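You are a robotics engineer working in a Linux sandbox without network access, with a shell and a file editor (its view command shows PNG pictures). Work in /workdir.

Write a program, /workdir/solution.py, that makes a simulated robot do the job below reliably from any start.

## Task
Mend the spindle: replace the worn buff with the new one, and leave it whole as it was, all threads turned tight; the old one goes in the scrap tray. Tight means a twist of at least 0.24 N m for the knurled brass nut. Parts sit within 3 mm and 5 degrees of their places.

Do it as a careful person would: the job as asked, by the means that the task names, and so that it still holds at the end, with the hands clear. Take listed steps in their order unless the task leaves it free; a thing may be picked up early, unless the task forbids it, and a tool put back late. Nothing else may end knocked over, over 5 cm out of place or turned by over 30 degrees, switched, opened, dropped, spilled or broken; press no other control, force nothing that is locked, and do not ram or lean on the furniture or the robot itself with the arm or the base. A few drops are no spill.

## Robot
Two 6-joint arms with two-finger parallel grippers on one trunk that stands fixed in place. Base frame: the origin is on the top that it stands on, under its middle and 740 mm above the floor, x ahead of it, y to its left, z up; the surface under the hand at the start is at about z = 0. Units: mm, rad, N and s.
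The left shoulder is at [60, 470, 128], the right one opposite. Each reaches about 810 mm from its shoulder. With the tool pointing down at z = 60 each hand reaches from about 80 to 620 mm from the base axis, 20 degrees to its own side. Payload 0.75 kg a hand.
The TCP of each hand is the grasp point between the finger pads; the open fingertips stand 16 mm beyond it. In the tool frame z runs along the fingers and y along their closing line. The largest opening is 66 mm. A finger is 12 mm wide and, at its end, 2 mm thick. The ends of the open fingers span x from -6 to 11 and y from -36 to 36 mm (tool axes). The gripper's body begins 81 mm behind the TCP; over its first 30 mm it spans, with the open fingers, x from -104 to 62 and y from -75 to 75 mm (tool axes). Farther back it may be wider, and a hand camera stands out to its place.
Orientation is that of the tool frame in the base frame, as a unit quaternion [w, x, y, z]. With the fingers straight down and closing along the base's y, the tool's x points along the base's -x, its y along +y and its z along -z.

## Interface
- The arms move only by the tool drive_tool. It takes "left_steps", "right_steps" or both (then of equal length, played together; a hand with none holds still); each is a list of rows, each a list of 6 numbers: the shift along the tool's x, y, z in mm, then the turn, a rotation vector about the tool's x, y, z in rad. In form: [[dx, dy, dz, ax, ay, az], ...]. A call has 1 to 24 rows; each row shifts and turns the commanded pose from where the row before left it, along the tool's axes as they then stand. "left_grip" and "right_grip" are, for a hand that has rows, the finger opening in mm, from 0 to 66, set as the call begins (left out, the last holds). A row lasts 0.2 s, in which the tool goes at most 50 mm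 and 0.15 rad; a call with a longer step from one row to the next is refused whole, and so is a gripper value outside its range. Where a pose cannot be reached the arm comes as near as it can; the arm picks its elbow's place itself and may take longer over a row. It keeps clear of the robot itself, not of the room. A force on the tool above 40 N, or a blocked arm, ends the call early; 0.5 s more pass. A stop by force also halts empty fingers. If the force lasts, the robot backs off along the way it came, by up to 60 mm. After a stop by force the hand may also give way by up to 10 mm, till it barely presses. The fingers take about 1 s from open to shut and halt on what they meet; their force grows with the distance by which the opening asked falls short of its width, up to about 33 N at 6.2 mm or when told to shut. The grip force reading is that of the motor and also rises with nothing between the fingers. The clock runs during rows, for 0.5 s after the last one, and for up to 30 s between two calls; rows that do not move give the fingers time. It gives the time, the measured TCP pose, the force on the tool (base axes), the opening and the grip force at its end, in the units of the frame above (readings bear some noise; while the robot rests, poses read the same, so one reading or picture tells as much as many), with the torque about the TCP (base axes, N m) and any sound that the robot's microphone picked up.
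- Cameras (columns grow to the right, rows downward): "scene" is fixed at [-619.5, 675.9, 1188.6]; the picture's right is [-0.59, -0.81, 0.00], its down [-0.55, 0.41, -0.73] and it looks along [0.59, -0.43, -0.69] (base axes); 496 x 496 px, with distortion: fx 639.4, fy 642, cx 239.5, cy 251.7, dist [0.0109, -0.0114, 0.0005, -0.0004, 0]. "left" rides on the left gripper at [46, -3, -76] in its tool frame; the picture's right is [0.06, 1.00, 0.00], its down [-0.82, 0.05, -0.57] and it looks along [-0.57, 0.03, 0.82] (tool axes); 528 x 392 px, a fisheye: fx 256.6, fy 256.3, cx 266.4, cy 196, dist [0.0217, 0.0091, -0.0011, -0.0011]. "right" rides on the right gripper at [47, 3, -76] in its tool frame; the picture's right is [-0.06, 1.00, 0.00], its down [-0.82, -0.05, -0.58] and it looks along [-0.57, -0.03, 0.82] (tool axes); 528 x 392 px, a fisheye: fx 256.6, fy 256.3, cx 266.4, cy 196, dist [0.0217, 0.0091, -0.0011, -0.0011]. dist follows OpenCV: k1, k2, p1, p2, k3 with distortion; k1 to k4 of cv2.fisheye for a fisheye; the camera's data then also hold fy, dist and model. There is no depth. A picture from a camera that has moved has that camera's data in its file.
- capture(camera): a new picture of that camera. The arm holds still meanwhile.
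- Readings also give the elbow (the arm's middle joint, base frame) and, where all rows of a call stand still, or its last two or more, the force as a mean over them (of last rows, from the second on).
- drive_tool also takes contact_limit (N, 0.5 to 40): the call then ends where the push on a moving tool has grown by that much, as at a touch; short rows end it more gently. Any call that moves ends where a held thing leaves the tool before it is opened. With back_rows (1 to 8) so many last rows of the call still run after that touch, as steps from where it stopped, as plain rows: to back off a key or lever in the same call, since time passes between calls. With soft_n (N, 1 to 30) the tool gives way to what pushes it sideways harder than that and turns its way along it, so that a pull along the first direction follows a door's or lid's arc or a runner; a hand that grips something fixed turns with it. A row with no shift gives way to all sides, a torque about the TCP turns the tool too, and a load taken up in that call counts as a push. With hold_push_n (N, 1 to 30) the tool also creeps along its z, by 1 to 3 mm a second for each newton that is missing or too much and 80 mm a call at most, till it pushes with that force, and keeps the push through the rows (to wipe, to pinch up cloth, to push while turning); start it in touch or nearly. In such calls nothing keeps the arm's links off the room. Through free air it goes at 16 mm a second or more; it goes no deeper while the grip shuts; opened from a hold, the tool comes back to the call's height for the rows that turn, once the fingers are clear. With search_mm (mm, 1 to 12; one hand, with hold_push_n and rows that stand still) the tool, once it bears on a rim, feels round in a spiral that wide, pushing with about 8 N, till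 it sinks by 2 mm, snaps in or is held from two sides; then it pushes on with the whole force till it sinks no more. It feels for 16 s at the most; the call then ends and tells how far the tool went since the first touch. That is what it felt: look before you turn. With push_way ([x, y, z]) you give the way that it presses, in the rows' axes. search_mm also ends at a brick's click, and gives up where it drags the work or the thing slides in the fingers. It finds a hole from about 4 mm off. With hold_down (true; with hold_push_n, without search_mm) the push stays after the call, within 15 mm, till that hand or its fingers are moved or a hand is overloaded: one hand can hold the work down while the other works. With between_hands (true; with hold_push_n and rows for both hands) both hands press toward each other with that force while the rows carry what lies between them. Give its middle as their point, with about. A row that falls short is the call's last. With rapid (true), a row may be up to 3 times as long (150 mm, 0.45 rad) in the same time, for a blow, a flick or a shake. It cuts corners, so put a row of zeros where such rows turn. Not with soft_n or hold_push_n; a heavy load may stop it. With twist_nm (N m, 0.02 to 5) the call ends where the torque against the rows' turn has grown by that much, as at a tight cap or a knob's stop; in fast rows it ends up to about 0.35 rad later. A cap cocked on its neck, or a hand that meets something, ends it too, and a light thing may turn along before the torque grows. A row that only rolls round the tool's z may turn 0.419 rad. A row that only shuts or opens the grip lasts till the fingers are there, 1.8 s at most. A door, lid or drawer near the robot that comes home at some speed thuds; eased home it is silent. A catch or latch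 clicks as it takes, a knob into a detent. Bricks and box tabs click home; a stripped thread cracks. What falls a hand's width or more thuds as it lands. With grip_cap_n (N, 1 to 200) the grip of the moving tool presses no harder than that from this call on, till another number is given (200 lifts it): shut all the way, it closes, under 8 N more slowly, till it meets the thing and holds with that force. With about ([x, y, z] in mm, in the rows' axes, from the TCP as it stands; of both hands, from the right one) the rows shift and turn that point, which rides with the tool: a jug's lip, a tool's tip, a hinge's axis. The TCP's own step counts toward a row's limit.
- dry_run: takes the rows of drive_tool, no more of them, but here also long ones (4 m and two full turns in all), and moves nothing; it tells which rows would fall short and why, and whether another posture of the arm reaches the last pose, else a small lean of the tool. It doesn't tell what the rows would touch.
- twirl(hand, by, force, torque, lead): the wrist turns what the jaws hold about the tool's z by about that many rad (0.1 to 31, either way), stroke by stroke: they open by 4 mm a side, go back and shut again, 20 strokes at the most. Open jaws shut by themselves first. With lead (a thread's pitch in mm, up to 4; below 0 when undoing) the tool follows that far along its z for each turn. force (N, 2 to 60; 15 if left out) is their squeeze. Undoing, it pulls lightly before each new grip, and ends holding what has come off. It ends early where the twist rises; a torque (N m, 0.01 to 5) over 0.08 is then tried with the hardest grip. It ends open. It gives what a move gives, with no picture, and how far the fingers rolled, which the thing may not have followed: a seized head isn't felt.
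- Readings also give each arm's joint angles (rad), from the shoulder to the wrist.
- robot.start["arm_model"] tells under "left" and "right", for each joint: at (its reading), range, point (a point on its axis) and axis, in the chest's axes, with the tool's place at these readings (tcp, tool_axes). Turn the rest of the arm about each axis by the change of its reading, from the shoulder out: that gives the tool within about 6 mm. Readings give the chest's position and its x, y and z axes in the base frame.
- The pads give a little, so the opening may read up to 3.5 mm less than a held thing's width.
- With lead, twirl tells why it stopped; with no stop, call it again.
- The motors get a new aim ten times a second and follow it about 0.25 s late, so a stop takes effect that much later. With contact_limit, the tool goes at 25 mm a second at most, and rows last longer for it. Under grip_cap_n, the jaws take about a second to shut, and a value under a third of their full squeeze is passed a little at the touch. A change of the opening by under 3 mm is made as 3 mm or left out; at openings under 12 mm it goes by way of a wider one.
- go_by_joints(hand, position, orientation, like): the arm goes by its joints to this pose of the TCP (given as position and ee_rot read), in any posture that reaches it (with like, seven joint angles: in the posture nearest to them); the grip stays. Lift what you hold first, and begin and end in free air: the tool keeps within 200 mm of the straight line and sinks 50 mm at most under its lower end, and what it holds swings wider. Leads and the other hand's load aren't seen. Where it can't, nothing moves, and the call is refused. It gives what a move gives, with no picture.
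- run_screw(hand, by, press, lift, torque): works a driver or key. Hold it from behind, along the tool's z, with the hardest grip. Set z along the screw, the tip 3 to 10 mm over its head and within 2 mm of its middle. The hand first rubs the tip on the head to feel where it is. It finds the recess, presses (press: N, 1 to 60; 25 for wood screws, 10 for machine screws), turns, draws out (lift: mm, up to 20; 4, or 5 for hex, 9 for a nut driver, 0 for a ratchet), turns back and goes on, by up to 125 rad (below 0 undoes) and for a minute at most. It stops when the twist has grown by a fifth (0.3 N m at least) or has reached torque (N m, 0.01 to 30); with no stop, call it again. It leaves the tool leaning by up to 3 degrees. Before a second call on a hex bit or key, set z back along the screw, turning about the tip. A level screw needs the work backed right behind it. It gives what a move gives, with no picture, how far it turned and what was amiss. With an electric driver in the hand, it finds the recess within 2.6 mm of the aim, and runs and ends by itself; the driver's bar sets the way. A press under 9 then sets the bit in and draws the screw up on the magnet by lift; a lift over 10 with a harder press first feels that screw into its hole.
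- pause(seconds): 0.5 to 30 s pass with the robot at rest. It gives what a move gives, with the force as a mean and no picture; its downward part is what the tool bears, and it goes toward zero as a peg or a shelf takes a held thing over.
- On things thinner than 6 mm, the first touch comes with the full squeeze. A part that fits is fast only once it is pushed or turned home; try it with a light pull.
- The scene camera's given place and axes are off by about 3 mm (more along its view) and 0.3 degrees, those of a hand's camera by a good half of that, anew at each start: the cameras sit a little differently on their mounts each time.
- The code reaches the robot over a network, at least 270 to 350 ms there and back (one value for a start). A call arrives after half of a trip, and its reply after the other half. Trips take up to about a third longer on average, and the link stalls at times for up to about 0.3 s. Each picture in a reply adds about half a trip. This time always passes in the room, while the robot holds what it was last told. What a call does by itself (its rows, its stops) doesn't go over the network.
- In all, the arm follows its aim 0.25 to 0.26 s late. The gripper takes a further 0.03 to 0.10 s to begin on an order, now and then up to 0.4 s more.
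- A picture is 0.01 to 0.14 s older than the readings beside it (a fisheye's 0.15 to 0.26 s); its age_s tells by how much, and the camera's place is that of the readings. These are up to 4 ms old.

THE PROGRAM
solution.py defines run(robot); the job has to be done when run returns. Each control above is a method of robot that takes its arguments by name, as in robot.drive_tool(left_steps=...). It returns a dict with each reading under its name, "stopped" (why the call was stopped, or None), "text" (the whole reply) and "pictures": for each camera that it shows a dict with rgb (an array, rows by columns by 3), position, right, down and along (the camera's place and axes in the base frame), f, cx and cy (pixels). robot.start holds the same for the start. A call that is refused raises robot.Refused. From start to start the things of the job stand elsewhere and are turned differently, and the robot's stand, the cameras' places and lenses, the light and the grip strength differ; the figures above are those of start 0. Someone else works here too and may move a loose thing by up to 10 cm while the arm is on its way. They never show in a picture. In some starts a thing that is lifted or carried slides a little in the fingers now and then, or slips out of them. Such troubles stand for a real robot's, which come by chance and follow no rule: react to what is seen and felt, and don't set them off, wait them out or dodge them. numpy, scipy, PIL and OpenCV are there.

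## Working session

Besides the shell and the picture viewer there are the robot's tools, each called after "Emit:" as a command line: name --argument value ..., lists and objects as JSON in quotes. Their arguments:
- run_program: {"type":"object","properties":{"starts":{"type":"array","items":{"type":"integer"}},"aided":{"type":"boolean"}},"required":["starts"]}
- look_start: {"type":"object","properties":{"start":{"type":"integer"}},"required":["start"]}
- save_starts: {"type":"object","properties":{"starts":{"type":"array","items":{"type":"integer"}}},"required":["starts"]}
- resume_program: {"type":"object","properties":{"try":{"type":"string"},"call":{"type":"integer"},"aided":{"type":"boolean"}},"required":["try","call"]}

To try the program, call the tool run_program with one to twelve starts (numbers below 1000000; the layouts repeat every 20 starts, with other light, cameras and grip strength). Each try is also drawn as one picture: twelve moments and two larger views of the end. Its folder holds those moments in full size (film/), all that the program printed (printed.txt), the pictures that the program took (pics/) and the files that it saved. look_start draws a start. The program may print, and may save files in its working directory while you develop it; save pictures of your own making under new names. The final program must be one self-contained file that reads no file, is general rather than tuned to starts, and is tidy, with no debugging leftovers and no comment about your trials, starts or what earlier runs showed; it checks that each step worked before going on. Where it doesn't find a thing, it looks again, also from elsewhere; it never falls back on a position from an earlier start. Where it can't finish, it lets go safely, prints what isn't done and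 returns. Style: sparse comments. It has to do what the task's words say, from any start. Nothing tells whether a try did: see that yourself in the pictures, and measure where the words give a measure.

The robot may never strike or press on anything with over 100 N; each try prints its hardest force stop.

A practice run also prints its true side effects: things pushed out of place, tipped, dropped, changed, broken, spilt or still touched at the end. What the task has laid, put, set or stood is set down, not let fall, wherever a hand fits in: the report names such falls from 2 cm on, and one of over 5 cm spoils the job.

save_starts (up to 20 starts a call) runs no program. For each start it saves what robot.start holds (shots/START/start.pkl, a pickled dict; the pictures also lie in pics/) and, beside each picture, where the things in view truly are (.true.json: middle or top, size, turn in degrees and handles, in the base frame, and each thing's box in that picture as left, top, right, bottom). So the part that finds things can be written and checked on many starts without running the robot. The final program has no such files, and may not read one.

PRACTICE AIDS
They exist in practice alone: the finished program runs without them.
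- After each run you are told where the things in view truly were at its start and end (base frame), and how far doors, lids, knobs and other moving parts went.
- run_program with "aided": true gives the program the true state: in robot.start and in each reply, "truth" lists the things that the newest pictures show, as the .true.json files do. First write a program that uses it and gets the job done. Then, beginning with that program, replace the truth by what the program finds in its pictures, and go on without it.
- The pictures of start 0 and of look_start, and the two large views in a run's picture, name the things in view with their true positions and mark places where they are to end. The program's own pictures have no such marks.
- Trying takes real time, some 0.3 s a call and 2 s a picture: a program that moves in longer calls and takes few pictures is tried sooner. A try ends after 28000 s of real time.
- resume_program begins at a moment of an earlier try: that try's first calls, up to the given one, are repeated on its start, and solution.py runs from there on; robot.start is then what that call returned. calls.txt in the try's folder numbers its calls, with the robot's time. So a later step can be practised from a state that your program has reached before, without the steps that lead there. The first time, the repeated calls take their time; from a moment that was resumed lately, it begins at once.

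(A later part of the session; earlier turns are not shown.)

```bash
cd /workdir && cat src/a_base.py src/b_things.py
```

```text
import copy
from contextlib import suppress
from functools import cached_property
from itertools import chain

import cv2
import numpy as np
from scipy.spatial import ConvexHull
from scipy.spatial.transform import Rotation

UP = np.array([0.0, 0.0, 1.0])


class Trouble(Exception):
    """A step cannot be done."""


class Slipped(Trouble):
    """The part has left the fingers of this arm."""

    def __init__(self, arm, part):
        super().__init__(f"the {part.name} slipped away")
        self.arm, self.where, arm.held = arm, arm.where(), None


# ---------------------------------------------------------------- geometry

def rot(v):
    return cv2.Rodrigues(np.asarray(v, float))[0]


def rotvec(R):
    return Rotation.from_matrix(R).as_rotvec()


def frame(R=None, p=(0, 0, 0)):
    M = np.eye(4)
    if R is not None:
        M[:3, :3] = R
    M[:3, 3] = p
    return M


def inv(M):
    return frame(M[:3, :3].T, -M[:3, :3].T @ M[:3, 3])


def apply(M, P):
    return np.asarray(P, float) @ M[:3, :3].T + M[:3, 3]


def unit(v):
    return v / (np.linalg.norm(v, axis=-1, keepdims=True) + 1e-12)


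def offset(A, B):
    """The shift and turn that take pose B to pose A."""
    return np.r_[A[:3, 3] - B[:3, 3], rotvec(A[:3, :3] @ B[:3, :3].T)]


def nudged(M, d):
    return frame(rot(d[3:]) @ M[:3, :3], M[:3, 3] + d[:3])


def along(axis, p):
    """A pose at p whose z lies along axis."""
    x = unit(np.cross([0.0, 1.0, 0.0], axis) if abs(axis[1]) < 0.9 else np.cross(axis, UP))
    return frame(np.c_[x, np.cross(axis, x), axis], p)


def spread_in(M, shift, turn):
    """A pose covariance with these deviations along and about the axes of M."""
    T = np.kron(np.eye(2), M[:3, :3])
    return T @ np.diag(np.square(np.r_[shift, turn])) @ T.T


def apart(a, b):
    """The distance as seen from above."""
    return np.linalg.norm(np.asarray(a)[..., :2] - np.asarray(b)[..., :2], axis=-1)


def lean(axis, up=UP):
    """Degrees between an axis and the direction up."""
    return np.degrees(np.arccos(np.clip(axis @ up, -1, 1)))


def ring_of(radius, z=0.0):
    a = np.arange(24) * np.pi / 12
    return np.c_[radius * np.cos(a), radius * np.sin(a), np.full(24, z)]


# ---------------------------------------------------------------- shapes

class Turned:
    """A body of revolution, as frusta (low radius, high radius, low z, high z) from the bottom up."""

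    def __init__(self, steps, bore=0.0):
        self.steps = np.array(steps, float)
        self.bore = bore
        self.rings = sorted({ring for a, b, z0, z1 in steps for ring in ((a, z0), (b, z1))})
        if bore:
            self.rings += [(bore, steps[0][2]), (bore, steps[-1][3])]
        self.corners = np.vstack([ring_of(r, z) for r, z in self.rings])

    def edges(self, eye, gap):
        """Points and tangents of the rims and of the outline as seen from eye."""
        points, tangents = [], []
        for r, z in self.rings:
            n = max(12, int(2 * np.pi * r / gap))
            a = (np.arange(n) + 0.5) * 2 * np.pi / n
            points.append(np.c_[r * np.cos(a), r * np.sin(a), np.full(n, z)])
            tangents.append(np.c_[-np.sin(a), np.cos(a), np.zeros(n)])
        for r0, r1, z0, z1 in self.steps:
            slope = (r1 - r0) / (z1 - z0)
            c = (r0 + slope * (eye[2] - z0)) / max(np.hypot(*eye[:2]), 1e-6)
            n = int(1.5 * (z1 - z0) / gap)
            if abs(c) > 0.9 or not n:
                continue
            t = (np.arange(n) + 0.5) / n
            for side in (-1, 1):
                a = np.arctan2(eye[1], eye[0]) + side * np.arccos(c)
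                out = np.array([np.cos(a), np.sin(a), 0])
                points.append(np.outer(r0 + (r1 - r0) * t, out) + np.outer(z0 + (z1 - z0) * t, UP))
                tangents.append(np.tile(slope * out + UP, (n, 1)))
        return np.vstack(points), np.vstack(tangents)

    def hides(self, P, eye, slack=0.15):
        D = eye - P
        dz = np.where(np.abs(D[:, 2]) < 1e-9, 1e-9, D[:, 2])
        hidden = np.zeros(len(P), bool)
        for k, (r0, r1, z0, z1) in enumerate(self.steps):
            based = k > 0 and self.steps[k - 1, 1] >= r0
            capped = k + 1 < len(self.steps) and self.steps[k + 1, 0] >= r1
            ta = (z0 + (-slack if based else slack) - P[:, 2]) / dz
            tb = (z1 + (slack if capped else -slack) - P[:, 2]) / dz
            t0, t1 = np.maximum(np.minimum(ta, tb), 0), np.minimum(np.maximum(ta, tb), 1)
            slope = (r1 - r0) / (z1 - z0)
            r, dr = r0 - slack + slope * (P[:, 2] - z0), slope * D[:, 2]
            a = D[:, 0] ** 2 + D[:, 1] ** 2 - dr ** 2
            b = P[:, 0] * D[:, 0] + P[:, 1] * D[:, 1] - r * dr
            c = P[:, 0] ** 2 + P[:, 1] ** 2 - r ** 2
            tm = np.clip(-b / np.where(np.abs(a) < 1e-9, 1e-9, a), t0, t1)
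            hidden |= (t1 > t0) & (np.min([(a * t + 2 * b) * t + c for t in (t0, t1, tm)], 0) < 0)
        ends = [P + D * np.maximum((z - P[:, 2]) / dz, 0)[:, None] for z in (self.steps[0, 2], self.steps[-1, 3])]
        return hidden & (np.maximum(*[np.hypot(*end[:, :2].T) for end in ends]) > self.bore + 0.01)


class Slab:
    """A flat block with a bevelled rim, given as (inset, z) pairs. Only its outline counts as an edge."""

    def __init__(self, half, rim):
        self.half, self.rim = np.array(half, float), np.array(rim, float)

    def edges(self, eye, gap):
        points, tangents = [], []
        for k in (0, 1):
            for side in (-1, 1):
                out = self.half[k] - self.rim[:, 0]
                i = np.argmax(np.arctan2(out - side * eye[k], eye[2] - self.rim[:, 1]))
                along = np.arange(4 - self.half[1 - k], self.half[1 - k] - 4, gap)
                P = np.zeros((len(along), 3))
                P[:, k], P[:, 1 - k], P[:, 2] = side * out[i], along, self.rim[i, 1]
                points.append(P)
                tangents.append(np.tile(np.eye(3)[1 - k], (len(P), 1)))
        return np.vstack(points), np.vstack(tangents)

    def hides(self, P, eye):
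        return np.zeros(len(P), bool)


class Lines:
    """Straight edges that hide nothing."""

    def __init__(self, ends):
        self.ends = np.array(ends, float)

    def edges(self, eye, gap):
        runs = [np.linspace(a, b, 2 + int(np.linalg.norm(b - a) / gap)) for a, b in self.ends]
        return np.vstack(runs), np.vstack([np.tile(unit(r[-1] - r[0]), (len(r), 1)) for r in runs])

    def hides(self, P, eye):
        return np.zeros(len(P), bool)


class Lump:
    """A convex body that only hides things."""

    def __init__(self, corners):
        self.corners = np.array(corners, float)
        self.faces = ConvexHull(self.corners).equations

    def hides(self, P, eye, margin=0.8):
        start = P @ self.faces[:, :3].T + self.faces[:, 3] - margin
        rate = (eye - P) @ self.faces[:, :3].T
        t = -start / np.where(np.abs(rate) < 1e-9, 1e-9, rate)
        return np.where(rate < 0, t, 0).max(1).clip(0) < np.where(rate >= 0, t, 1).min(1).clip(None, 1)


def discs(*rows):
    return [(r, r, z0, z1) for r, z0, z1 in rows]


# ---------------------------------------------------------------- the spindle, its parts and the hand

# Colours against the table top: ranges of the logarithms of brightness, red share and blue share.
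WOOD = (-0.8, 0.6), (-0.11, 0.11), (-0.2, 0.2)
RED = (-9, 9), (0.45, 9), (-0.1, 9)
YELLOW = (-2, 2), (-0.1, 0.4), (-9, -0.2)
GREY = (-2, 2), (-0.27, -0.05), (0.1, 0.38)
COPPER = (-2, 2), (0.1, 0.42), (-0.35, 0.12)


class Part:
    """A ring on the spindle. It is gripped by its top step, with the hand pitched by so many degrees.

    The fingertips stop tips mm above its underside. On the table, place is the middle of that underside.
    """

    def __init__(self, name, paint, steps, pitch, tips, soft=False):
        self.name, self.paint, self.steps, self.pitch, self.tips, self.soft = name, paint, steps, pitch, tips, soft
        self.squeeze = 2 if soft else 200
        self.shape = Turned(discs(*steps), BORE)
        self.radius = max(s[0] for s in steps)
        self.width, self.height = 2 * steps[-1][0], steps[-1][2]
        self.opening = min(66, self.width + 22)
        self.seat = self.place = self.arm = None
        self.up, self.loose, self.pitches = UP, False, list(PADS)

    def rest_at(self, M):
        """Note its pose, or None if that is not known. A slight lean counts as none."""
        self.place, self.up = (None, UP) if M is None else (M[:3, 3], M[:3, 2])
        if len(self.steps) == 1 and self.up[2] < 0:
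            self.place, self.up = self.place + self.up * self.height, -self.up
        if abs(self.up[2]) > np.cos(np.radians(6)):
            self.up = UP * np.sign(self.up[2])

    def overturned(self):
        """The part as it is gripped when it lies upside down: across its width or, if too wide, by its rim."""
        steps = [(r, self.height - z1, self.height - z0) for r, z0, z1 in self.steps[::-1]]
        twin = Part(self.name, self.paint, steps, 0, 4.0)
        twin.place, twin.up, twin.arm, twin.pitches = self.place + self.up * self.height, -self.up, self.arm, [0]
        twin.width, twin.opening = 2 * self.radius, min(66, 2 * self.radius + 18)
        if twin.width > 60:
            twin.pitch, twin.width, twin.opening = RIM_PITCH, self.steps[0][2], 48
        return twin

    def postures(self):
        """How it may rest with its middle above the origin: flat, on its rim or propped up."""
        ring = ring_of(1.0)
        ups = np.vstack([UP, -UP, ring[::2]] + [unit(ring[k::4] + z * UP) for k, z in enumerate((3, -3, 1.2, -1.2))])
        poses = [along(up, -up * self.height / 2) for up in ups]
        return [frame(p=-UP * apply(M, self.shape.corners)[:, 2].min()) @ M for M in poses]


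BORE, SHAFT_TOP, SHOULDER = 6.2, 176.0, 40.0
BUFF = [(44.9, 0, 17.9), (20, 17.9, 32)]
BASE = [(Slab((50, 70), [(0, 1), (0, 8.5), (2.6, 11.7)]), frame()),
        (Turned([(30, 22, 12, SHOULDER)]), frame())]
SHAFT = Turned(discs((5.8, SHOULDER, SHAFT_TOP - 1)))
TIP = [(Turned(discs((5, SHAFT_TOP - 0.35, SHAFT_TOP - 0.15))), frame())]
BASE += [(Turned(discs((5.4, 12, 15))), frame(p=(x, y, 0))) for x in (-35.7, 35.7) for y in (-55.7, 55.7)]


def make_parts():
    """The stack from the bottom up, and the new buff. A buff sits so low that the palm must lean past the shaft."""
    stack = [Part("worn buff", GREY, BUFF, 42, 20.0),
             Part("brush", COPPER, [(45.1, 0, 17.1), (26.7, 17.1, 17.8), (20.1, 17.8, 32)], 20, 20.0),
             Part("spacer", RED, [(14.1, 0, 16)], 20, 3.0),
             Part("burnisher", YELLOW, [(38.2, 0, 14), (20.1, 14, 28)], 20, 16.0, soft=True),
             Part("flange", GREY, [(24.1, 0, 4), (15.1, 4, 14)], 20, 5.8),
             Part("nut", YELLOW, [(11.4, 0, 4), (18.1, 4, 16)], 0, 2.0)]
    z = SHOULDER
    for part in stack:
        part.seat, z = z, z + part.height
    new = Part("new buff", GREY, BUFF, 42, 20.0)
    new.seat = SHOULDER
    return stack, new


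def spindle_bodies(stack):
    low = stack[-1].seat + stack[-1].height if stack else SHOULDER
    shaft = [(Turned(discs((6, low, SHAFT_TOP - 2), (5, SHAFT_TOP - 2, SHAFT_TOP))), frame())] if low < SHAFT_TOP - 2 else []
    return BASE + shaft + [(part.shape, frame(p=(0, 0, part.seat))) for part in stack]


# One finger in the tool frame, with y counted outward from the end of its pad.
FINGER_EDGES = np.array([[[8.4, 0.09, 16.24], [0.6, -0.07, 15.9]],
                         [[-2.0, 0.23, 14.13], [-21.44, 5.37, -41.72]],
                         [[8.54, 3.73, 14.59], [16.03, 17.99, -21.31]]])
FINGER_LUMPS = [[(9.3, 0, 16.5), (-0.7, 0, 16.5), (9.3, 2.5, 16.5), (-0.7, 2.5, 16.5),
                 (-25, 6, -53), (17, 5, -33), (18.5, 23, -33), (-25, 30, -53)],
                [(17, 5, -33), (20, 30, -33), (23, 7, -45), (23, 36, -42), (23, 7, -72), (23, 45, -72),
                 (-25, 6, -53), (-25, 40, -53), (-25, 7, -72), (-25, 45, -72)]]
FINGER_CORNER = np.array([9.3, 0, 16.5])
PALM = -76.0


def on_finger(points, side, gap):
    return (np.array(points, float) + [0, gap / 2, 0]) * [1, side, 1]


def hand_balls(gap):
    """Balls (x, y, z, radius) in the tool frame that cover the fingers, the gripper's body and the wrist."""
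    finger = [(4.3, 2, 12, 5), (3, 7, -5, 11), (0, 12, -25, 18), (0, 22, -55, 26)]
    balls = [(x, side * (y + gap / 2), z, r) for x, y, z, r in finger for side in (-1, 1)]
    balls += [(x, y, -100, 28) for x in (-80, -21, 38) for y in (-51, 0, 51)]
    return np.array(balls + [(0, 0, z, 50) for z in (-150, -200, -250)], float)


# Where on the pads a part's axis should pass, for each pitch of the hand, and how near the shoulder that pitch works.
PADS = {0: (0.3, 0, 8), 20: (3.5, 0, 8), 42: (7, 0, 14)}
RIM_PITCH = 57
NEAREST = {0: 150, 20: 205, 42: 250, RIM_PITCH: 340}
TRAY_HALF, TRAY_RIM, TRAY_FLOOR = np.array([75.0, 85.0]), 35.0, 4.0
```

```bash
cd /workdir && cat src/c_vision.py
```

```text
# ---------------------------------------------------------------- pictures

def tones(rgb, power=0.5):
    """Brightness and two colour differences. Edges stand out best at a low power, and lie true at a high one."""
    r, g, b = np.moveaxis((np.maximum(rgb.astype(np.float32) + 8, 0) / 256) ** power * 256, -1, 0)
    return np.stack([(r + g + b) / 3, 1.2 * (r - g), 0.6 * (r + g) - 1.2 * b], -1)


class View:
    """A picture, its lens, and the bodies (in the camera's frame) that stand in the way."""

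    def __init__(self, picture):
        self.rgb = np.asarray(picture["rgb"])
        self.size = np.array(self.rgb.shape[1::-1])
        self.focus = np.array([picture["f"], picture.get("fy", picture["f"])], float)
        self.centre = np.array([picture["cx"], picture["cy"]], float)
        self.dist = np.r_[np.array(picture.get("dist", []), float), np.zeros(5)]
        self.fisheye = picture.get("model") == "fisheye"
        axes = np.array([picture["right"], picture["down"], picture["along"]], float).T
        self.pose = frame(Rotation.from_matrix(axes).as_matrix(), picture["position"])
        self.screens = []
        self.mask = np.zeros(self.rgb.shape[:2], bool)
        self.q = None

    @cached_property
    def floats(self):
        return self.rgb.astype(np.float32)

    @cached_property
    def ridges(self):
        smooth = cv2.GaussianBlur(tones(self.rgb), (0, 0), 1.1)
        gx, gy = cv2.Sobel(smooth, cv2.CV_32F, 1, 0) / 8, cv2.Sobel(smooth, cv2.CV_32F, 0, 1) / 8
        g = [np.linalg.norm(gx * np.cos(a) + gy * np.sin(a), axis=2) for a in np.arange(8) * np.pi / 8]
        ridges = np.array([cv2.GaussianBlur(np.tanh(np.maximum(g[k] - g[k - 4], 0) / 6), (0, 0), 1.0) for k in range(8)])
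        ridges[:, self.mask] = 0.15
        ridges[:, [0, -1]] = ridges[:, :, [0, -1]] = 0.1
        return ridges

    @cached_property
    def hues(self):
        """Each pixel's colour against that of the table top: logarithms of brightness, red share and blue share."""
        r, g, b = np.moveaxis(np.log(cv2.GaussianBlur(self.floats, (0, 0), 1.2) + 4), 2, 0)
        colours = np.dstack([g, r - g, b - g])
        seen, uv = self.sees(grid((60, -480), (420, 480), 10.0))
        table = self.lookup(colours, uv)[seen] if seen.sum() > 50 else colours.reshape(-1, 3)
        warm = (table[:, 1] - table[:, 2] > 0.3) & (table[:, 1] < 0.7)
        return colours - np.median(table[warm] if warm.sum() > 20 else table, 0)

    def painted(self, colour):
        low, high = np.transpose(colour)
        return ((self.hues > low) & (self.hues < high)).all(-1) & ~self.mask

    def pixels(self, P):
        k = self.dist
        if self.fisheye:
            r = np.hypot(P[..., 0], P[..., 1]) + 1e-9
            t = np.minimum(np.arctan2(r, P[..., 2]), 1.7)
            s = t * t
            xy = P[..., :2] * (t * (1 + s * (k[0] + s * (k[1] + s * (k[2] + s * k[3])))) / r)[..., None]
        else:
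            x, y = np.moveaxis(P[..., :2] / np.maximum(P[..., 2:], 1e-3), -1, 0).clip(-1.5, 1.5)
            s = x * x + y * y
            g = 1 + s * (k[0] + s * (k[1] + s * k[4]))
            xy = np.stack([x * g + 2 * k[2] * x * y + k[3] * (s + 2 * x * x),
                           y * g + k[2] * (s + 2 * y * y) + 2 * k[3] * x * y], -1)
        return xy * self.focus + self.centre

    def rays(self, uv):
        aim = uv = np.asarray(uv, float)
        for _ in range(4):
            xy = (aim - self.centre) / self.focus
            t = np.linalg.norm(xy, axis=-1, keepdims=True) + 1e-9
            ray = np.concatenate([xy * np.sin(t) / t, np.cos(t)] if self.fisheye else [xy, t * 0 + 1], -1)
            aim = aim + uv - self.pixels(ray)
        return unit(ray)

    def inside(self, uv, margin=3):
        return ((uv > margin) & (uv < self.size - 1 - margin)).all(-1)

    def sees(self, points):
        """Which points of the room lie in the picture and clear of the fingers, and their pixels."""
        uv = self.pixels(apply(inv(self.pose), points))
        return self.inside(uv) & ~self.lookup(self.mask, uv), uv

    def lookup(self, image, uv):
        at = np.clip(np.round(uv).astype(int), 0, self.size - 1)
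        return image[at[..., 1], at[..., 0]]

    def cover(self, P):
        """The pixels within the outline of points in the camera's frame."""
        mask = np.zeros(self.mask.shape, np.uint8)
        cv2.fillConvexPoly(mask, cv2.convexHull(self.pixels(P).astype(np.int32)), 1)
        return mask

    def screen(self, shape, M):
        """Note a body in the way, at pose M in the camera."""
        self.screens.append((shape, M))
        self.mask |= cv2.dilate(self.cover(apply(M, shape.corners)), np.ones((5, 5), np.uint8)) > 0

    def share(self, pixels, points):
        """The share of the visible points of the room that fall on these pixels."""
        seen, uv = self.sees(points)
        return self.lookup(pixels, uv)[seen].sum() / max(seen.sum(), 8)

    def cells(self, pixels, z=0.0):
        """The cells of the table that, at height z, are seen to fall on these pixels."""
        seen, uv = self.sees(TABLE + UP * z)
        return seen & self.lookup(pixels, uv)

    def outline(self, M, bodies, gap=2.0, screened=True):
        """The visible edge points of bodies at pose M in the camera: points, pixels and normals."""
        eye = inv(M)[:3, 3]
        found = [(B, *shape.edges(apply(np.linalg.inv(B), eye), gap)) for shape, B in bodies]
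        P = np.vstack([apply(B, p) for B, p, _ in found])
        D = np.vstack([d @ B[:3, :3].T for B, _, d in found])
        uv = self.pixels(apply(M, P))
        keep = self.inside(uv) if screened else np.ones(len(P), bool)
        for shape, B in bodies + [(s, inv(M) @ B) for s, B in self.screens if screened]:
            back = np.linalg.inv(B)
            keep[keep] = ~shape.hides(apply(back, P[keep]), apply(back, eye))
        P, D, uv = P[keep], D[keep], uv[keep]
        along = unit(self.pixels(apply(M, P + 0.1 * D)) - uv)
        return P, uv, np.c_[along[:, 1], -along[:, 0]]

    def nearest_edges(self, uv, normals, width):
        """How far along each normal the likeliest edge lies, and its contrast."""
        reach = np.ceil(2.2 * width) + 2.5
        s = np.arange(-reach, reach + 0.01, 0.5)
        rgb, rows = 0, np.arange(len(uv))[:, None]
        for aside in (-1.2, 0, 1.2):
            at = (uv + aside * normals[:, ::-1] * [-1, 1])[:, None] + s[:, None] * normals[:, None]
            rgb = rgb + cv2.remap(self.floats, at.astype(np.float32), None, cv2.INTER_CUBIC,
                                  borderMode=cv2.BORDER_REPLICATE) / 3
        g, true = (np.linalg.norm(t[:, 4:] - t[:, :-4], axis=2) / 2 for t in (tones(rgb), tones(rgb, 1.7)))
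        s = s[2:-2]
        peak = (g[:, 4:-4] >= g[:, 3:-5]) & (g[:, 4:-4] > g[:, 5:-3])
        k = (peak * np.sqrt(g[:, 4:-4]) * np.exp(-0.5 * (s[4:-4] / (1.2 * width)) ** 2)).argmax(1)[:, None] + 4
        contrast = g[rows, k][:, 0] * peak.any(1)
        k += true[rows, k + np.arange(-2, 3)].argmax(1)[:, None] - 2
        a, b, c = true[rows, k + np.arange(-1, 2)].T
        return s[k[:, 0]] + 0.5 * np.clip(0.5 * (a - c) / np.minimum(a - 2 * b + c, -1e-6), -0.5, 0.5), contrast

    def edge_strength(self, uv, normals):
        """From 0 to 1: how clear an edge with that normal lies at each pixel."""
        way = np.round(np.arctan2(normals[..., 1], normals[..., 0]) * 8 / np.pi).astype(int) % 8
        at = np.clip(np.round(uv).astype(int), 0, self.size - 1)
        return self.ridges[way, at[..., 1], at[..., 0]]


class Fit:
    """The pose of bodies in a picture, refined on their edges from pose M, with a prior about pose mean."""

    def __init__(self, view, bodies, M, spread, mean=None, widths=(3, 2, 1.5, 1.2, 1.2)):
        mean = M if mean is None else mean
        prior = np.linalg.inv(spread) if np.ndim(spread) == 2 else np.diag(1 / np.square(spread))
        self.pose, self.count, self.support, self.info = M, 0, 0.0, np.zeros((6, 6))
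        for width in widths:
            P, uv, normals = view.outline(M, bodies)
            if len(P) < 12:
                return
            miss, contrast = view.nearest_edges(uv, normals, width)
            X = apply(M, P)
            G = np.stack([((view.pixels(X + 0.01 * e) - uv) * normals).sum(1) * 100 for e in np.eye(3)], 1)
            J = np.c_[G, np.cross(X - M[:3, 3], G)]
            sure, pull, step = np.clip((contrast - 2) / 8, 0, 1), prior @ offset(M, mean), np.zeros(6)
            for k in range(5):
                w = sure / (1 + ((miss - J @ step) / (width * (0.5 if k else 1))) ** 2) ** 2
                info = J.T @ (J * w[:, None])
                step = np.linalg.solve(info + prior, J.T @ (w * miss) - pull)
            M = nudged(M, step)
        self.pose, self.count, self.info = M, len(P), info
        self.support = float((np.clip((contrast - 2) / 4, 0, 1) * (np.abs(miss - J @ step) < 0.9)).mean())


def best_aim(view, bodies, M, reach):
    """M turned about the camera so that the outline lies best on the picture's edges, within reach pixels."""
    span = np.arange(-reach, reach + 1, 1.5)
    shifts = np.stack(np.meshgrid(span, span), -1).reshape(-1, 1, 2)
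    found = []
    for roll in np.linspace(-1, 1, 5) * reach / 350:
        rolled = frame(rot(unit(M[:3, 3]) * roll)) @ M
        _, uv, normals = view.outline(rolled, bodies, 5.0)
        if len(uv) >= 12:
            score = view.edge_strength(uv + shifts, normals).mean(1)
            a, b = view.rays([uv.mean(0), uv.mean(0) + shifts[score.argmax(), 0]])
            found.append((score.max(), frame(rot(np.cross(a, b))) @ rolled))
    return max(found, key=lambda f: f[0])[1] if found else M


def camera_mount(view, mount, gap):
    """The camera's pose on the hand, corrected by where the fingers appear."""
    bodies = [(Lines([on_finger(edge, side, gap) for edge in FINGER_EDGES for side in (-1, 1)]), frame())]
    M = inv(mount)
    P, uv, normals = view.outline(M, bodies)
    shifts = np.stack(np.meshgrid(np.arange(-4, 4.1, 0.5), np.arange(-4, 4.1, 0.5), np.arange(-8, 8.1, 1)), -1)
    shifts = shifts.reshape(-1, 1, 3)
    score = view.edge_strength(view.pixels(apply(M, P) + shifts), normals).mean(1)
    first = frame(p=shifts[score.argmax(), 0]) @ M
    fit = Fit(view, bodies, first, (2, 2, 3, 0.003, 0.003, 0.003), M, (2, 1.5, 1, 1))
    return inv(fit.pose), fit.support


def grid(low, high, step):
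    x, y = np.meshgrid(*[np.arange(a, b + step / 2, step) for a, b in zip(low, high)], indexing="ij")
    return np.stack([x, y, 0 * x], -1)


CELL = 5.0
TABLE = grid((-100, -600), (700, 600), CELL)


def at_cells(values, places):
    i, j = np.moveaxis(np.round((places - TABLE[0, 0])[..., :2] / CELL).astype(int), -1, 0)
    return values[i.clip(0, TABLE.shape[0] - 1), j.clip(0, TABLE.shape[1] - 1)]


def distance_from(cells):
    return CELL * cv2.distanceTransform((~cells).astype(np.uint8), cv2.DIST_L2, 5).clip(0, 1000)


def scan(view, bodies, around, reach):
    """Scores and likely places of bodies on the table within reach of a point, the likeliest first."""
    found = []
    for centre in around + grid((-reach, -reach), (reach, reach), 50.0).reshape(-1, 3):
        M = inv(view.pose) @ frame(p=centre)
        far = np.linalg.norm(M[:3, 3])
        if far < 900 and view.inside(view.pixels(M[:3, 3]), -20):
            size = far / view.focus[0]
            P, _, normals = view.outline(M, bodies, max(5 * size, 4.0), screened=False)
            shifts = grid((-25, -25), (25, 25), max(1.8 * size, 1.5)).reshape(-1, 1, 3)
            score = view.edge_strength(view.pixels(apply(M, P + shifts)), normals).mean(1)
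            found.append((score.max(), centre + shifts[score.argmax(), 0]))
    return sorted(found, key=lambda f: -f[0])


def fit_resting(view, bodies, pose, doubt=10.0, tilt=0.05):
    C = inv(view.pose)
    return Fit(view, bodies, C @ pose, spread_in(C, [doubt] * 2 + [doubt / 2], [tilt] * 3), widths=(4, 3, 2, 1.5, 1.2, 1.2))


def blots(view, part, allowed):
    """Allowed cells where the part's colour stands out from its surroundings, the likeliest first."""
    cells = view.cells(view.painted(part.paint), part.height / 2).astype(np.float32)
    near, wide = (cv2.GaussianBlur(cells, (0, 0), k * part.radius / CELL) for k in (0.6, 1.5))
    score = (near - wide) * allowed
    peaks = (score == cv2.dilate(score, np.ones((9, 9)))) & (score > 0.1)
    return TABLE[peaks][np.argsort(-score[peaks])]


def colour_match(view, part, M):
    """The share of the part's colour within its outline at pose M, and just outside it."""
    corners, middle = apply(M, part.shape.corners), apply(M, UP * part.height / 2)
    inner, rim, outer = (view.cover(middle + (corners - middle) * k) > 0 for k in (1, 1.2, 1.6))
    paint = view.painted(part.paint)
    return [paint[zone].sum() / max((zone & ~view.mask).sum(), 20) for zone in (inner, outer & ~rim)]


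def fit_fallen(view, part, allowed):
    """The best fit of a part that may lie in any way on the allowed cells, or None."""
    fits = []
    for blot in blots(view, part, allowed)[:5]:
        for M in part.postures():
            for _, place in scan(view, [(part.shape, M)], blot, 0):
                fits.append(fit_resting(view, [(part.shape, frame())], frame(p=place) @ M, 12, 0.15))
    fits = [f for f in fits if f.support > 0.6 and f.count > 3 * part.radius
            and at_cells(allowed, apply(view.pose @ f.pose, UP * part.height / 2))
            and -10 < apply(view.pose @ f.pose, part.shape.corners)[:, 2].min() < 36]
    fits.sort(key=lambda f: f.count * (0.6 - f.support))
    view.fits = [(f, *colour_match(view, part, f.pose)) for f in fits]  #dev
    note("   fallen", *["%.2f/%d %s %.2f/%.2f" % (f.support, f.count, np.r_[(view.pose @ f.pose)[:3, 3], lean((view.pose @ f.pose)[:3, 2])].round(), i, o) for f, i, o in view.fits[:12:4]])  #dev
    for fit in fits:
        inside, outside = colour_match(view, part, fit.pose)
        if inside + fit.support > 1.18 and inside > 0.28 and outside < 0.12:
            return fit
    return None


def fit_held(view, part, mount, hold):
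    """The part between the fingers. It may have slid on the pads, pivoted about their closing line, or be squashed."""
    shapes = [[(part.shape, np.diag([1, s, 1, 1]))] for s in ((0.96, 0.92, 0.94, 0.98, 1) if part.soft else [1])]
    C, pivot = inv(mount), np.array([3.0, 0, 10])
    shifts = grid((-7, -7), (7, 7), 0.75).reshape(-1, 1, 3)[..., [0, 2, 1]]
    tilts, starts, scores = np.radians(np.arange(-30, 31, 3)), [], []
    for tilt in tilts:
        R = rot([0, tilt, 0])
        T = frame(R, pivot - R @ pivot) @ along(hold.axis, hold.point)
        P, _, normals = view.outline(C @ T, shapes[0], 3.0)
        score = view.edge_strength(view.pixels(apply(C, apply(T, P) + shifts)), normals).sum(1) / max(len(P), 20)
        starts.append(C @ frame(p=shifts[score.argmax(), 0]) @ T)
        scores.append(score.max())
    padded = np.r_[0, scores, 0]
    peaks = [k for k in np.argsort(scores)[::-1] if scores[k] >= max(padded[k], padded[k + 2])][:3]
    guesses = [(starts[k], tilts[k]) for k in peaks] + [(C @ along(hold.axis, hold.point), 0)]
    fits = [(Fit(view, bodies, M, spread_in(C, (3, 1, 3), (0.03, 0.12, 0.03)), widths=(2, 1.5, 1.2, 1.2)), tilt)
            for M, tilt in guesses for bodies in shapes]
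    return max(fits, key=lambda f: f[0].support - 0.3 * abs(f[1]))[0]


def tray_cells(view):
    return view.cells(view.painted(RED)) & view.cells(view.painted(RED), TRAY_RIM)


def tray_middle(views, buff):
    """The place where the tray's outline takes in the most red, if the pictures show nearly all of it."""
    hidden = [] if buff is None else [apart(TABLE, buff) < 55]
    red = np.any([tray_cells(view) for view in views] + hidden, 0).astype(np.float32)
    patch = grid((-115, -115), (115, 115), CELL)
    outlines = [(np.abs(patch @ rot(UP * turn))[..., :2] <= TRAY_HALF).all(-1) for turn in np.arange(18) * np.pi / 18]
    cover = np.max([cv2.filter2D(red, -1, outline / outline.sum(), borderType=cv2.BORDER_CONSTANT) for outline in outlines], 0)
    return TABLE[cover > 0.98 * cover.max()].mean(0) if cover.max() > 0.75 else None
```

```bash
cd /workdir && cat src/d_arm.py
```

```text
# ---------------------------------------------------------------- arms

JOINTS = [0, 1, 3, 4, 5, 6]
FRICTION = np.array([0.0055, 0.0056, 0.007, 0.003, 0.003, 0.003])
DROOP = np.array([0, 0.0098, 0.01, 0, 0.0015, 0])
# What the readings may be off by: the stand, the plate's turn, joint zeros, joint scales, the hand's seat.
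ERROR_SPREAD = np.r_[30, 30, 3, 0.1, 0.012, 0.012, 0.012, 0.04, 0.04, 0.04, [0.008] * 6, [1.0] * 3, [0.008] * 3]
MID_POSTURE = np.array([0, 0, 1.8, 0, 1.0, 0])
LOOKOUT = np.array([-0.34, 1.58, 0, 1.9, 0])


def rows_through(poses):
    steps = [inv(a) @ b for a, b in zip(poses, poses[1:])]
    return [np.r_[step[:3, 3], rotvec(step[:3, :3])].tolist() for step in steps]


class Hold:
    """A point and an axis in the tool frame, and the direction up in which that axis is to point.

    That leaves one freedom. Either a rolling joint keeps a fixed angle, or the hand is turned aside by swing.
    """

    def __init__(self, point, axis, swing=0.0, side=(0, 1, 0)):
        self.point, self.axis, self.up = np.array(point, float), unit(np.array(axis, float)), UP
        self.swing, self.roll, self.side = swing, 0.0, np.array(side, float)
        self.fixed = None if swing else 3 if self.axis[2] > -0.87 else 5

    @staticmethod
    def pitched(degrees, swing=0.0):
        return Hold((0, 0, 0), [-np.sin(np.radians(degrees)), 0, -np.cos(np.radians(degrees))], swing)

    @staticmethod
    def edgewise(degrees, way, swing=0.0):
        """Pitched with one finger above the other; way says which."""
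        return Hold((0, 0, 0), [0, way * np.sin(np.radians(degrees)), -np.cos(np.radians(degrees))], swing, (way, 0, 0))

    @staticmethod
    def on(part, pitch=None, swing=0.0):
        """The hold whose point is the middle of the part's underside."""
        pitch = part.pitch if pitch is None else pitch
        hold, pad = Hold.pitched(pitch, swing), np.array(PADS[pitch], float)
        return hold.but(point=pad - hold.axis * (part.tips + (pad - FINGER_CORNER) @ hold.axis))

    @property
    def axes(self):
        """As rows: the ways ahead, to the left and up, in the tool frame."""
        ahead = unit(np.cross(self.side, self.axis))
        return np.array([ahead, np.cross(self.axis, ahead), self.axis])

    def swung(self, swing):
        return Hold(self.point, self.axis, swing, self.side)

    def suits(self, part):
        """Whether the part sits square enough for the shaft, with the palm above its tip at the seat."""
        tip = self.point + self.axis * (SHAFT_TOP - part.seat)
        return self.axis @ Hold.on(part).axis > np.cos(np.radians(12)) and tip[2] > PALM

    def but(self, **changes):
        other = copy.copy(self)
        vars(other).update(changes)
        return other


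class Arm:
    """One arm: its kinematics, what its camera has shown about their errors, and its moves."""

    def __init__(self, robot, side):
        self.robot, self.side = robot, side
        start = robot.start
        model = start["arm_model"][side]
        chest = frame(np.array(start["chest axes"], float).T, start["chest position"])
        self.zero = np.array(model["at"])[JOINTS]
        self.limits = np.array(model["range"])[JOINTS]
        self.pivots = apply(chest, np.array(model["point"])[JOINTS])
        self.axes = unit(np.array(model["axis"])[JOINTS] @ chest[:3, :3].T)
        self.tool = chest @ frame(Rotation.from_matrix(np.array(model["tool_axes"]).T).as_matrix(), model["tcp"])
        self.shoulder = self.pivots[1]
        self.heading = self.bearing(self.tool[:3, 3])
        self.error, self.doubt = np.zeros(len(ERROR_SPREAD)), np.diag(ERROR_SPREAD ** 2)
        self.lag = np.array([DROOP + FRICTION, DROOP - FRICTION])
        self.take(start)
        self.command = self.chain(self.q)[0]
        self.mount = inv(self.command) @ View(start["pictures"][side]).pose
        self.hold, self.held, self.views, self.stop = Hold.pitched(0), None, [], ""

    def chain(self, q):
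        """The tool's pose, and each joint's axis and pivot."""
        M, axes, pivots = np.eye(4), [], []
        for axis, pivot, turn in zip(self.axes, self.pivots, q - self.zero):
            axes.append(M[:3, :3] @ axis)
            pivots.append(apply(M, pivot))
            R = rot(axis * turn)
            M = M @ frame(R, pivot - R @ pivot)
        return M @ self.tool, np.array(axes), np.array(pivots)

    def true_chain(self, q, error=None):
        e = self.error if error is None else error
        M, axes, pivots = self.chain(q + e[4:10] + e[10:16] * (q - MID_POSTURE - [self.zero[0], 0, 0, 0, 0, 0]))
        return frame(p=e[:3]) @ M @ frame(rot(e[19:22]), e[16:19]), axes, pivots + e[:3]

    def pose(self, q=None):
        return self.true_chain(self.q if q is None else q)[0]

    def where(self, hold=None):
        return apply(self.pose(), (hold or self.hold).point)

    def tilt(self, q=None):
        return lean(self.pose(q)[:3, :3] @ self.hold.axis, self.hold.up)

    def take(self, reply):
        """Note a reply's readings, with the joint angles made to agree with the finer reading of the pose."""
        w, x, y, z = reply[self.side + "_ee_rot"]
        read = frame(Rotation.from_quat([x, y, z, w]).as_matrix(), reply[self.side + "_position"])
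        q = np.array(reply[self.side + "_joint angles"], float)[JOINTS]
        M, axes, pivots = self.chain(q)
        weight = np.array([1, 1, 1, 100, 100, 100])
        J = np.vstack([np.cross(axes, M[:3, 3] - pivots).T, axes.T]) * weight[:, None]
        self.q = q + np.linalg.solve(J.T @ J + 900 * np.eye(6), J.T @ (offset(read, M) * weight))
        self.gap = reply[self.side + "_finger_gap"]
        self.reply = reply
        return reply

    def bearing(self, target):
        return np.arctan2(*(np.asarray(target)[:2] - self.shoulder[:2])[::-1])

    def outward(self, target, swing=0.0):
        return rot(UP * (self.bearing(target) + swing))[:, 0]

    def solve(self, hold, target, q=None):
        """Joint angles that put the hold's point at target; None if out of reach."""
        if q is None:
            q = np.r_[self.zero[0] + (self.bearing(target) - self.heading) * np.sign(self.axes[0, 2]), MID_POSTURE[1:]]
        q = np.array(q, float)
        free = np.arange(6) != hold.fixed
        q[~free] = hold.roll
        ahead, weight = self.outward(target, hold.swing), 200.0 * free.all()
        for _ in range(40):
            M, axes, pivots = self.true_chain(q)
            point, axis, side = apply(M, hold.point), M[:3, :3] @ hold.axis, M[:3, :3] @ hold.side
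            miss = np.r_[target - point, 200 * (hold.up - axis), -weight * side @ ahead]
            if np.abs(miss).max() < 0.02:
                return q if q[2] > 0.33 else None
            J = np.c_[np.cross(axes, point - pivots), 200 * np.cross(axes, axis), weight * np.cross(axes, side) @ ahead]
            step = np.linalg.solve(J[free] @ J[free].T + 10 * np.eye(free.sum()), J[free] @ miss)
            q[free] += step * min(1, 0.4 / np.abs(step).max())
            q = np.clip(q, self.limits[:, 0] + 0.03, self.limits[:, 1] - 0.03)
        return None

    def reach(self, hold, target, q):
        """Joint angles near q for target. At the end of its reach, the hand leans a little."""
        for lean_in in (0, 0.015, 0.03, 0.06, 0.12):
            leaning = hold.but(up=unit(hold.up - lean_in * self.outward(target)))
            for guess in (q, None):
                found = self.solve(leaning, target, guess)
                if found is not None:
                    return found
        return None

    def call(self, name, **arguments):
        return self.take(getattr(self.robot, name)(**arguments))

    def play(self, rows, goal, gap=None, **options):
        """Run rows that lead to the commanded pose goal. False if they were cut short."""
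        if gap is not None:
            options[self.side + "_grip"] = float(gap)
        for k in range(0, len(rows), 24):
            reply = self.call("drive_tool", **{self.side + "_steps": rows[k:k + 24]}, **options)
            if reply["stopped"] or "out of reach" in reply["text"]:
                self.sync()
                self.stop = reply["stopped"] or "out of reach"
                break
        else:
            self.command, self.stop = goal, ""
        self.check_grip()
        return not self.stop

    def check_grip(self):
        if self.held and self.gap < self.held.width - 9:
            raise Slipped(self, self.held)

    def send(self, commands, **options):
        """Play commanded joint angles, a row each."""
        poses = [self.command]
        for q in commands:
            goal, last = self.chain(q)[0], poses[-1]
            d = offset(goal, last)
            n = int(max(np.linalg.norm(d[:3]) / 48, np.linalg.norm(d[3:]) / 0.145)) + 1
            poses += [nudged(last, d * k / n) for k in range(1, n + 1)]
        return self.play(rows_through(poses), poses[-1], **options)

    def can_take(self, hold, *targets):
        """Whether the hand gets to these places one after the other, clear of the robot itself."""
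        path = [self.solve(hold, target) for target in targets]
        if any(q is None for q in path):
            return False
        poses = [self.command] + [self.chain(q)[0] for q in np.vstack([np.linspace(self.q, path[0], 9)[1:], path])]
        return "short" not in self.robot.dry_run(**{self.side + "_steps": rows_through(poses)})["text"]

    def rest(self, q=None):
        """The command under which the joints stay at q with no pull on their friction."""
        q = self.q if q is None else q
        return q - self.lag.mean(0) * self.load(q)

    def load(self, q):
        """Droop and friction grow with the arm's reach and with what it carries."""
        M, _, pivots = self.chain(q)
        elbow, wrist, hand = (np.vstack([pivots[[2, 4]], M[:3, 3]]) - self.shoulder) @ self.outward(pivots[4])
        weight = 1.15 if self.held and self.held.radius > 20 else 1.0
        return np.array([1, weight * max(0.5, 1 + elbow / 190 + (hand - wrist) / 800), weight, 1, 1, 1])

    def sync(self, q=None):
        """Make the command known again: that for staying put or, by the joints, for another posture."""
        self.command, goal = self.chain(self.rest())[0], self.chain(self.rest(q))[0]
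        x, y, z, w = Rotation.from_matrix(goal[:3, :3]).as_quat()
        with suppress(self.robot.Refused):
            self.call("go_by_joints", hand=self.side, position=goal[:3, 3].tolist(), orientation=[w, x, y, z],
                      like=np.insert(self.q if q is None else q, 2, 0).tolist())
            self.command = goal

    def glide(self, path, learn=True, **options):
        """Follow joint angles, leading each joint by its friction, and let the lead go at the end."""
        way, commands, last = np.zeros(6), [], self.q
        for q in path:
            way = np.where(np.abs(q - last) > 4e-4, np.sign(q - last), way)
            commands.append(self.rest(q) + way * self.load(q) * (self.lag[0] - self.lag[1]) / 2)
            last = q
        gain = np.array([0.3, 0.7, 0.6, 0.25, 0.25, 0.25]) * (1 if len(path) < 4 else 0.6)
        free = self.send(commands + commands[-1:] * 3 + [self.rest(last)], **options)
        if free and learn:
            miss = np.clip(self.joint_miss(last) / self.load(last), -0.006, 0.006)
            self.lag += gain * miss * np.array([way < 0, way > 0])
            middle, half = self.lag.mean(0), np.clip((self.lag[0] - self.lag[1]) / 2, 0.3 * FRICTION, 2.5 * FRICTION)
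            self.lag = np.array([middle + half, middle - half])
        return free

    def joint_miss(self, q):
        """Reading less q, with what the fixed rolling joint is off by put down to the other one."""
        miss, fixed = self.q - q, self.hold.fixed
        if fixed == 3:
            miss[5] += miss[3] * (self.chain(q)[1][3] @ self.chain(q)[1][5])
            miss[3] = 0
        return miss

    def line(self, hold, targets, pace):
        """Joint angles along straight lines through targets, pace mm a row."""
        path, last = [self.q], self.where(hold)
        for target in targets:
            n = int(np.linalg.norm(target - last) / pace) + 1
            for point in np.linspace(last, target, n + 1)[1:]:
                q = self.reach(hold, point, path[-1])
                path += [] if q is None else [q]
            if q is None:
                raise Trouble(f"the {self.side} hand cannot reach {np.round(target)}")
            last = np.asarray(target, float)
        return path[1:]

    def move(self, *targets, hold=None, pace=25.0, **options):
        """Carry the hold's point straight through targets. A change of hold is spread over the way."""
        path = self.line(hold or self.hold, targets, pace)
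        self.hold = hold or self.hold
        first = self.solve(self.hold, self.where(), self.q)
        surplus = self.q - (path[0] if first is None else first)
        path = [path[0]] * max(0, int(np.abs(surplus).max() / 0.08) + 1 - len(path)) + path
        fade = np.linspace(1, 0, len(path) + 1)[1:]
        return self.glide([q + f * surplus for q, f in zip(path, fade)], **options)

    def swing(self, *postures):
        """Go through postures, joint by joint."""
        path = [self.q]
        for q in postures:
            path += list(np.linspace(path[-1], q, int(np.abs(q - path[-1]).max() / 0.1) + 2)[1:])
        return self.glide(path[1:])

    def stand_by(self, heading=15):
        """Draw the hand back and up, then turn the arm by so many degrees toward the middle."""
        inward = -np.sign(self.shoulder[1]) * np.radians(heading) - self.heading
        q = np.r_[self.zero[0] + inward * np.sign(self.axes[0, 2]), LOOKOUT]
        if not self.swing(np.r_[self.q[0], LOOKOUT], q):
            self.sync(q)

    def settle(self, target, across=1.0, height=1.0, tries=4):
        for _ in range(tries):
            d = target - self.where()
            if np.hypot(*d[:2]) < across and abs(d[2]) < height and self.tilt() < 1:
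                break
            self.move(target, pace=10.0)

    def dipped(self, z, q=None):
        """The posture in which the shoulder alone has brought the hold's point to height z."""
        q = np.array(self.q if q is None else q)
        for _ in range(2):
            M, axes, pivots = self.true_chain(q)
            point = apply(M, self.hold.point)
            q[1] += (z - point[2]) / np.cross(axes[1], point - pivots[1])[2]
        return q

    def poise(self, target, above, across=0.5):
        """Hover where a dip of the shoulder leads to target. The last trim is by the wrist, the shortest lever."""
        for _ in range(6):
            q = self.dipped(target[2])
            M, axes, pivots = self.true_chain(q)
            point = apply(M, self.hold.point)
            d, z = (target - point)[:2], self.where()[2] - target[2]
            note("   poise", d, "%.1f %.1f" % (z, self.tilt(q)))  #dev
            if np.hypot(*d) > 2.5 or abs(z - above) > 2.5 or self.tilt(q) > 1.2:
                self.glide([self.dipped(target[2] + above, self.line(self.hold, [target], 50)[-1])])
            elif np.hypot(*d) > across:
                J = np.cross(axes, point - pivots).T[:2] * [0, 0, 0, 1, 1, 0]
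                step = J.T @ np.linalg.solve(J @ J.T + 400 * np.eye(2), d)
                self.glide([self.q + step * (np.abs(step) > 6e-4)])
            else:
                break

    def dip(self, z):
        """Go to height z by the shoulder alone, while friction keeps the other joints where they are."""
        self.glide(np.linspace(self.q, self.dipped(z), 4)[1:], learn=False)
        return self.where()[2]

    def slide(self, dz, pace=6.0, **options):
        """Go up or down from where the hand is, and keep its lean. Returns how far it went."""
        hold = self.hold.but(roll=self.q[self.hold.fixed or 0], up=self.pose()[:3, :3] @ self.hold.axis)
        start = self.where()
        self.glide(self.line(hold, [start + UP * dz], pace), learn=False, **options)
        return self.where()[2] - start[2]

    def wound(self):
        """How far the wrist has rolled clockwise from its middle."""
        M, axes, _ = self.chain(self.q)
        return self.q[5] * np.sign(axes[5] @ M[:3, 2])

    def roll(self, by, gap=None, step=0.41, **options):
        """Turn about the tool's z, clockwise from above, once the fingers have gone to gap."""
        n = int(abs(by) / step) + 1
        rows = [[0.0] * 6] * (gap is not None) + [[0, 0, 0, 0, 0, float(by / n)]] * n
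        return self.play(rows, self.command @ frame(rot(UP * by)), gap, **options)

    def grip(self, gap, **options):
        self.play([[0.0] * 6], self.command, gap, **options)

    def take_hold(self, part):
        """Shut the fingers; False if it is not the part's width that stops them."""
        self.grip(0, grip_cap_n=part.squeeze)
        if self.stop:
            self.grip(0)
        note("grip", part.name, self.gap, self.reply[self.side + "_gripper_force"])  #dev
        self.held = part if -7 < self.gap - part.width < 2 else None
        return self.held is not None

    def let_go(self, gap):
        self.held = None
        self.send([self.rest()])
        self.grip(gap)

    def shoot(self):
        return self.robot.capture(camera=self.side)["pictures"][self.side], self.q

    def develop(self, picture, q):
        view = View(picture)
        view.pose, view.q = self.pose(q) @ self.mount, q
        for corners in (on_finger(lump, side, self.gap) for lump in FINGER_LUMPS for side in (-1, 1)):
            view.screen(Lump(corners), inv(self.mount))
        return view

    def look(self):
        return self.develop(*self.shoot())

    def calibrate(self, pictures):
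        mounts = [camera_mount(View(picture), self.mount, self.gap) for picture in pictures]
        best = max(support for _, support in mounts)
        good = [offset(mount, self.mount) for mount, support in mounts if support >= 0.85 * best]
        note("mount", [round(s, 2) for _, s in mounts], np.median(good, 0)[:3], np.ptp(good, axis=0)[:3])  #dev
        self.mount = nudged(self.mount, np.median(good, 0))

    def reckon_again(self, view):
        """An earlier picture, placed by what has been learnt since."""
        view.pose = self.pose(view.q) @ self.mount
        return view

    def spindle_in_camera(self, spindle, q, error):
        return inv(self.true_chain(q, error)[0] @ self.mount) @ spindle @ frame(rot(UP * error[3]))

    def expect(self, spindle, q):
        """Where the spindle should appear in the camera, and how that depends on the errors."""
        M = self.spindle_in_camera(spindle, q, self.error)
        steps = np.diag(ERROR_SPREAD * 0.01)
        J = np.array([offset(self.spindle_in_camera(spindle, q, self.error + s), M) / s.sum() for s in steps]).T
        return M, J

    def learn(self, spindle, fit, q):
        """A Kalman step on the errors, from one sighting of the spindle."""
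        noise = 6 * np.linalg.inv(fit.info + np.diag([1e-4] * 3 + [1.0] * 3)) + np.diag([0.2] * 3 + [0.0012] * 3) ** 2
        before = self.error
        for _ in range(2):
            M, J = self.expect(spindle, q)
            gain = self.doubt @ J.T @ np.linalg.inv(J @ self.doubt @ J.T + noise)
            self.error = before + gain @ (offset(fit.pose, M) + J @ (self.error - before))
        self.doubt = self.doubt - gain @ J @ self.doubt + np.diag(ERROR_SPREAD * 0.004) ** 2
```

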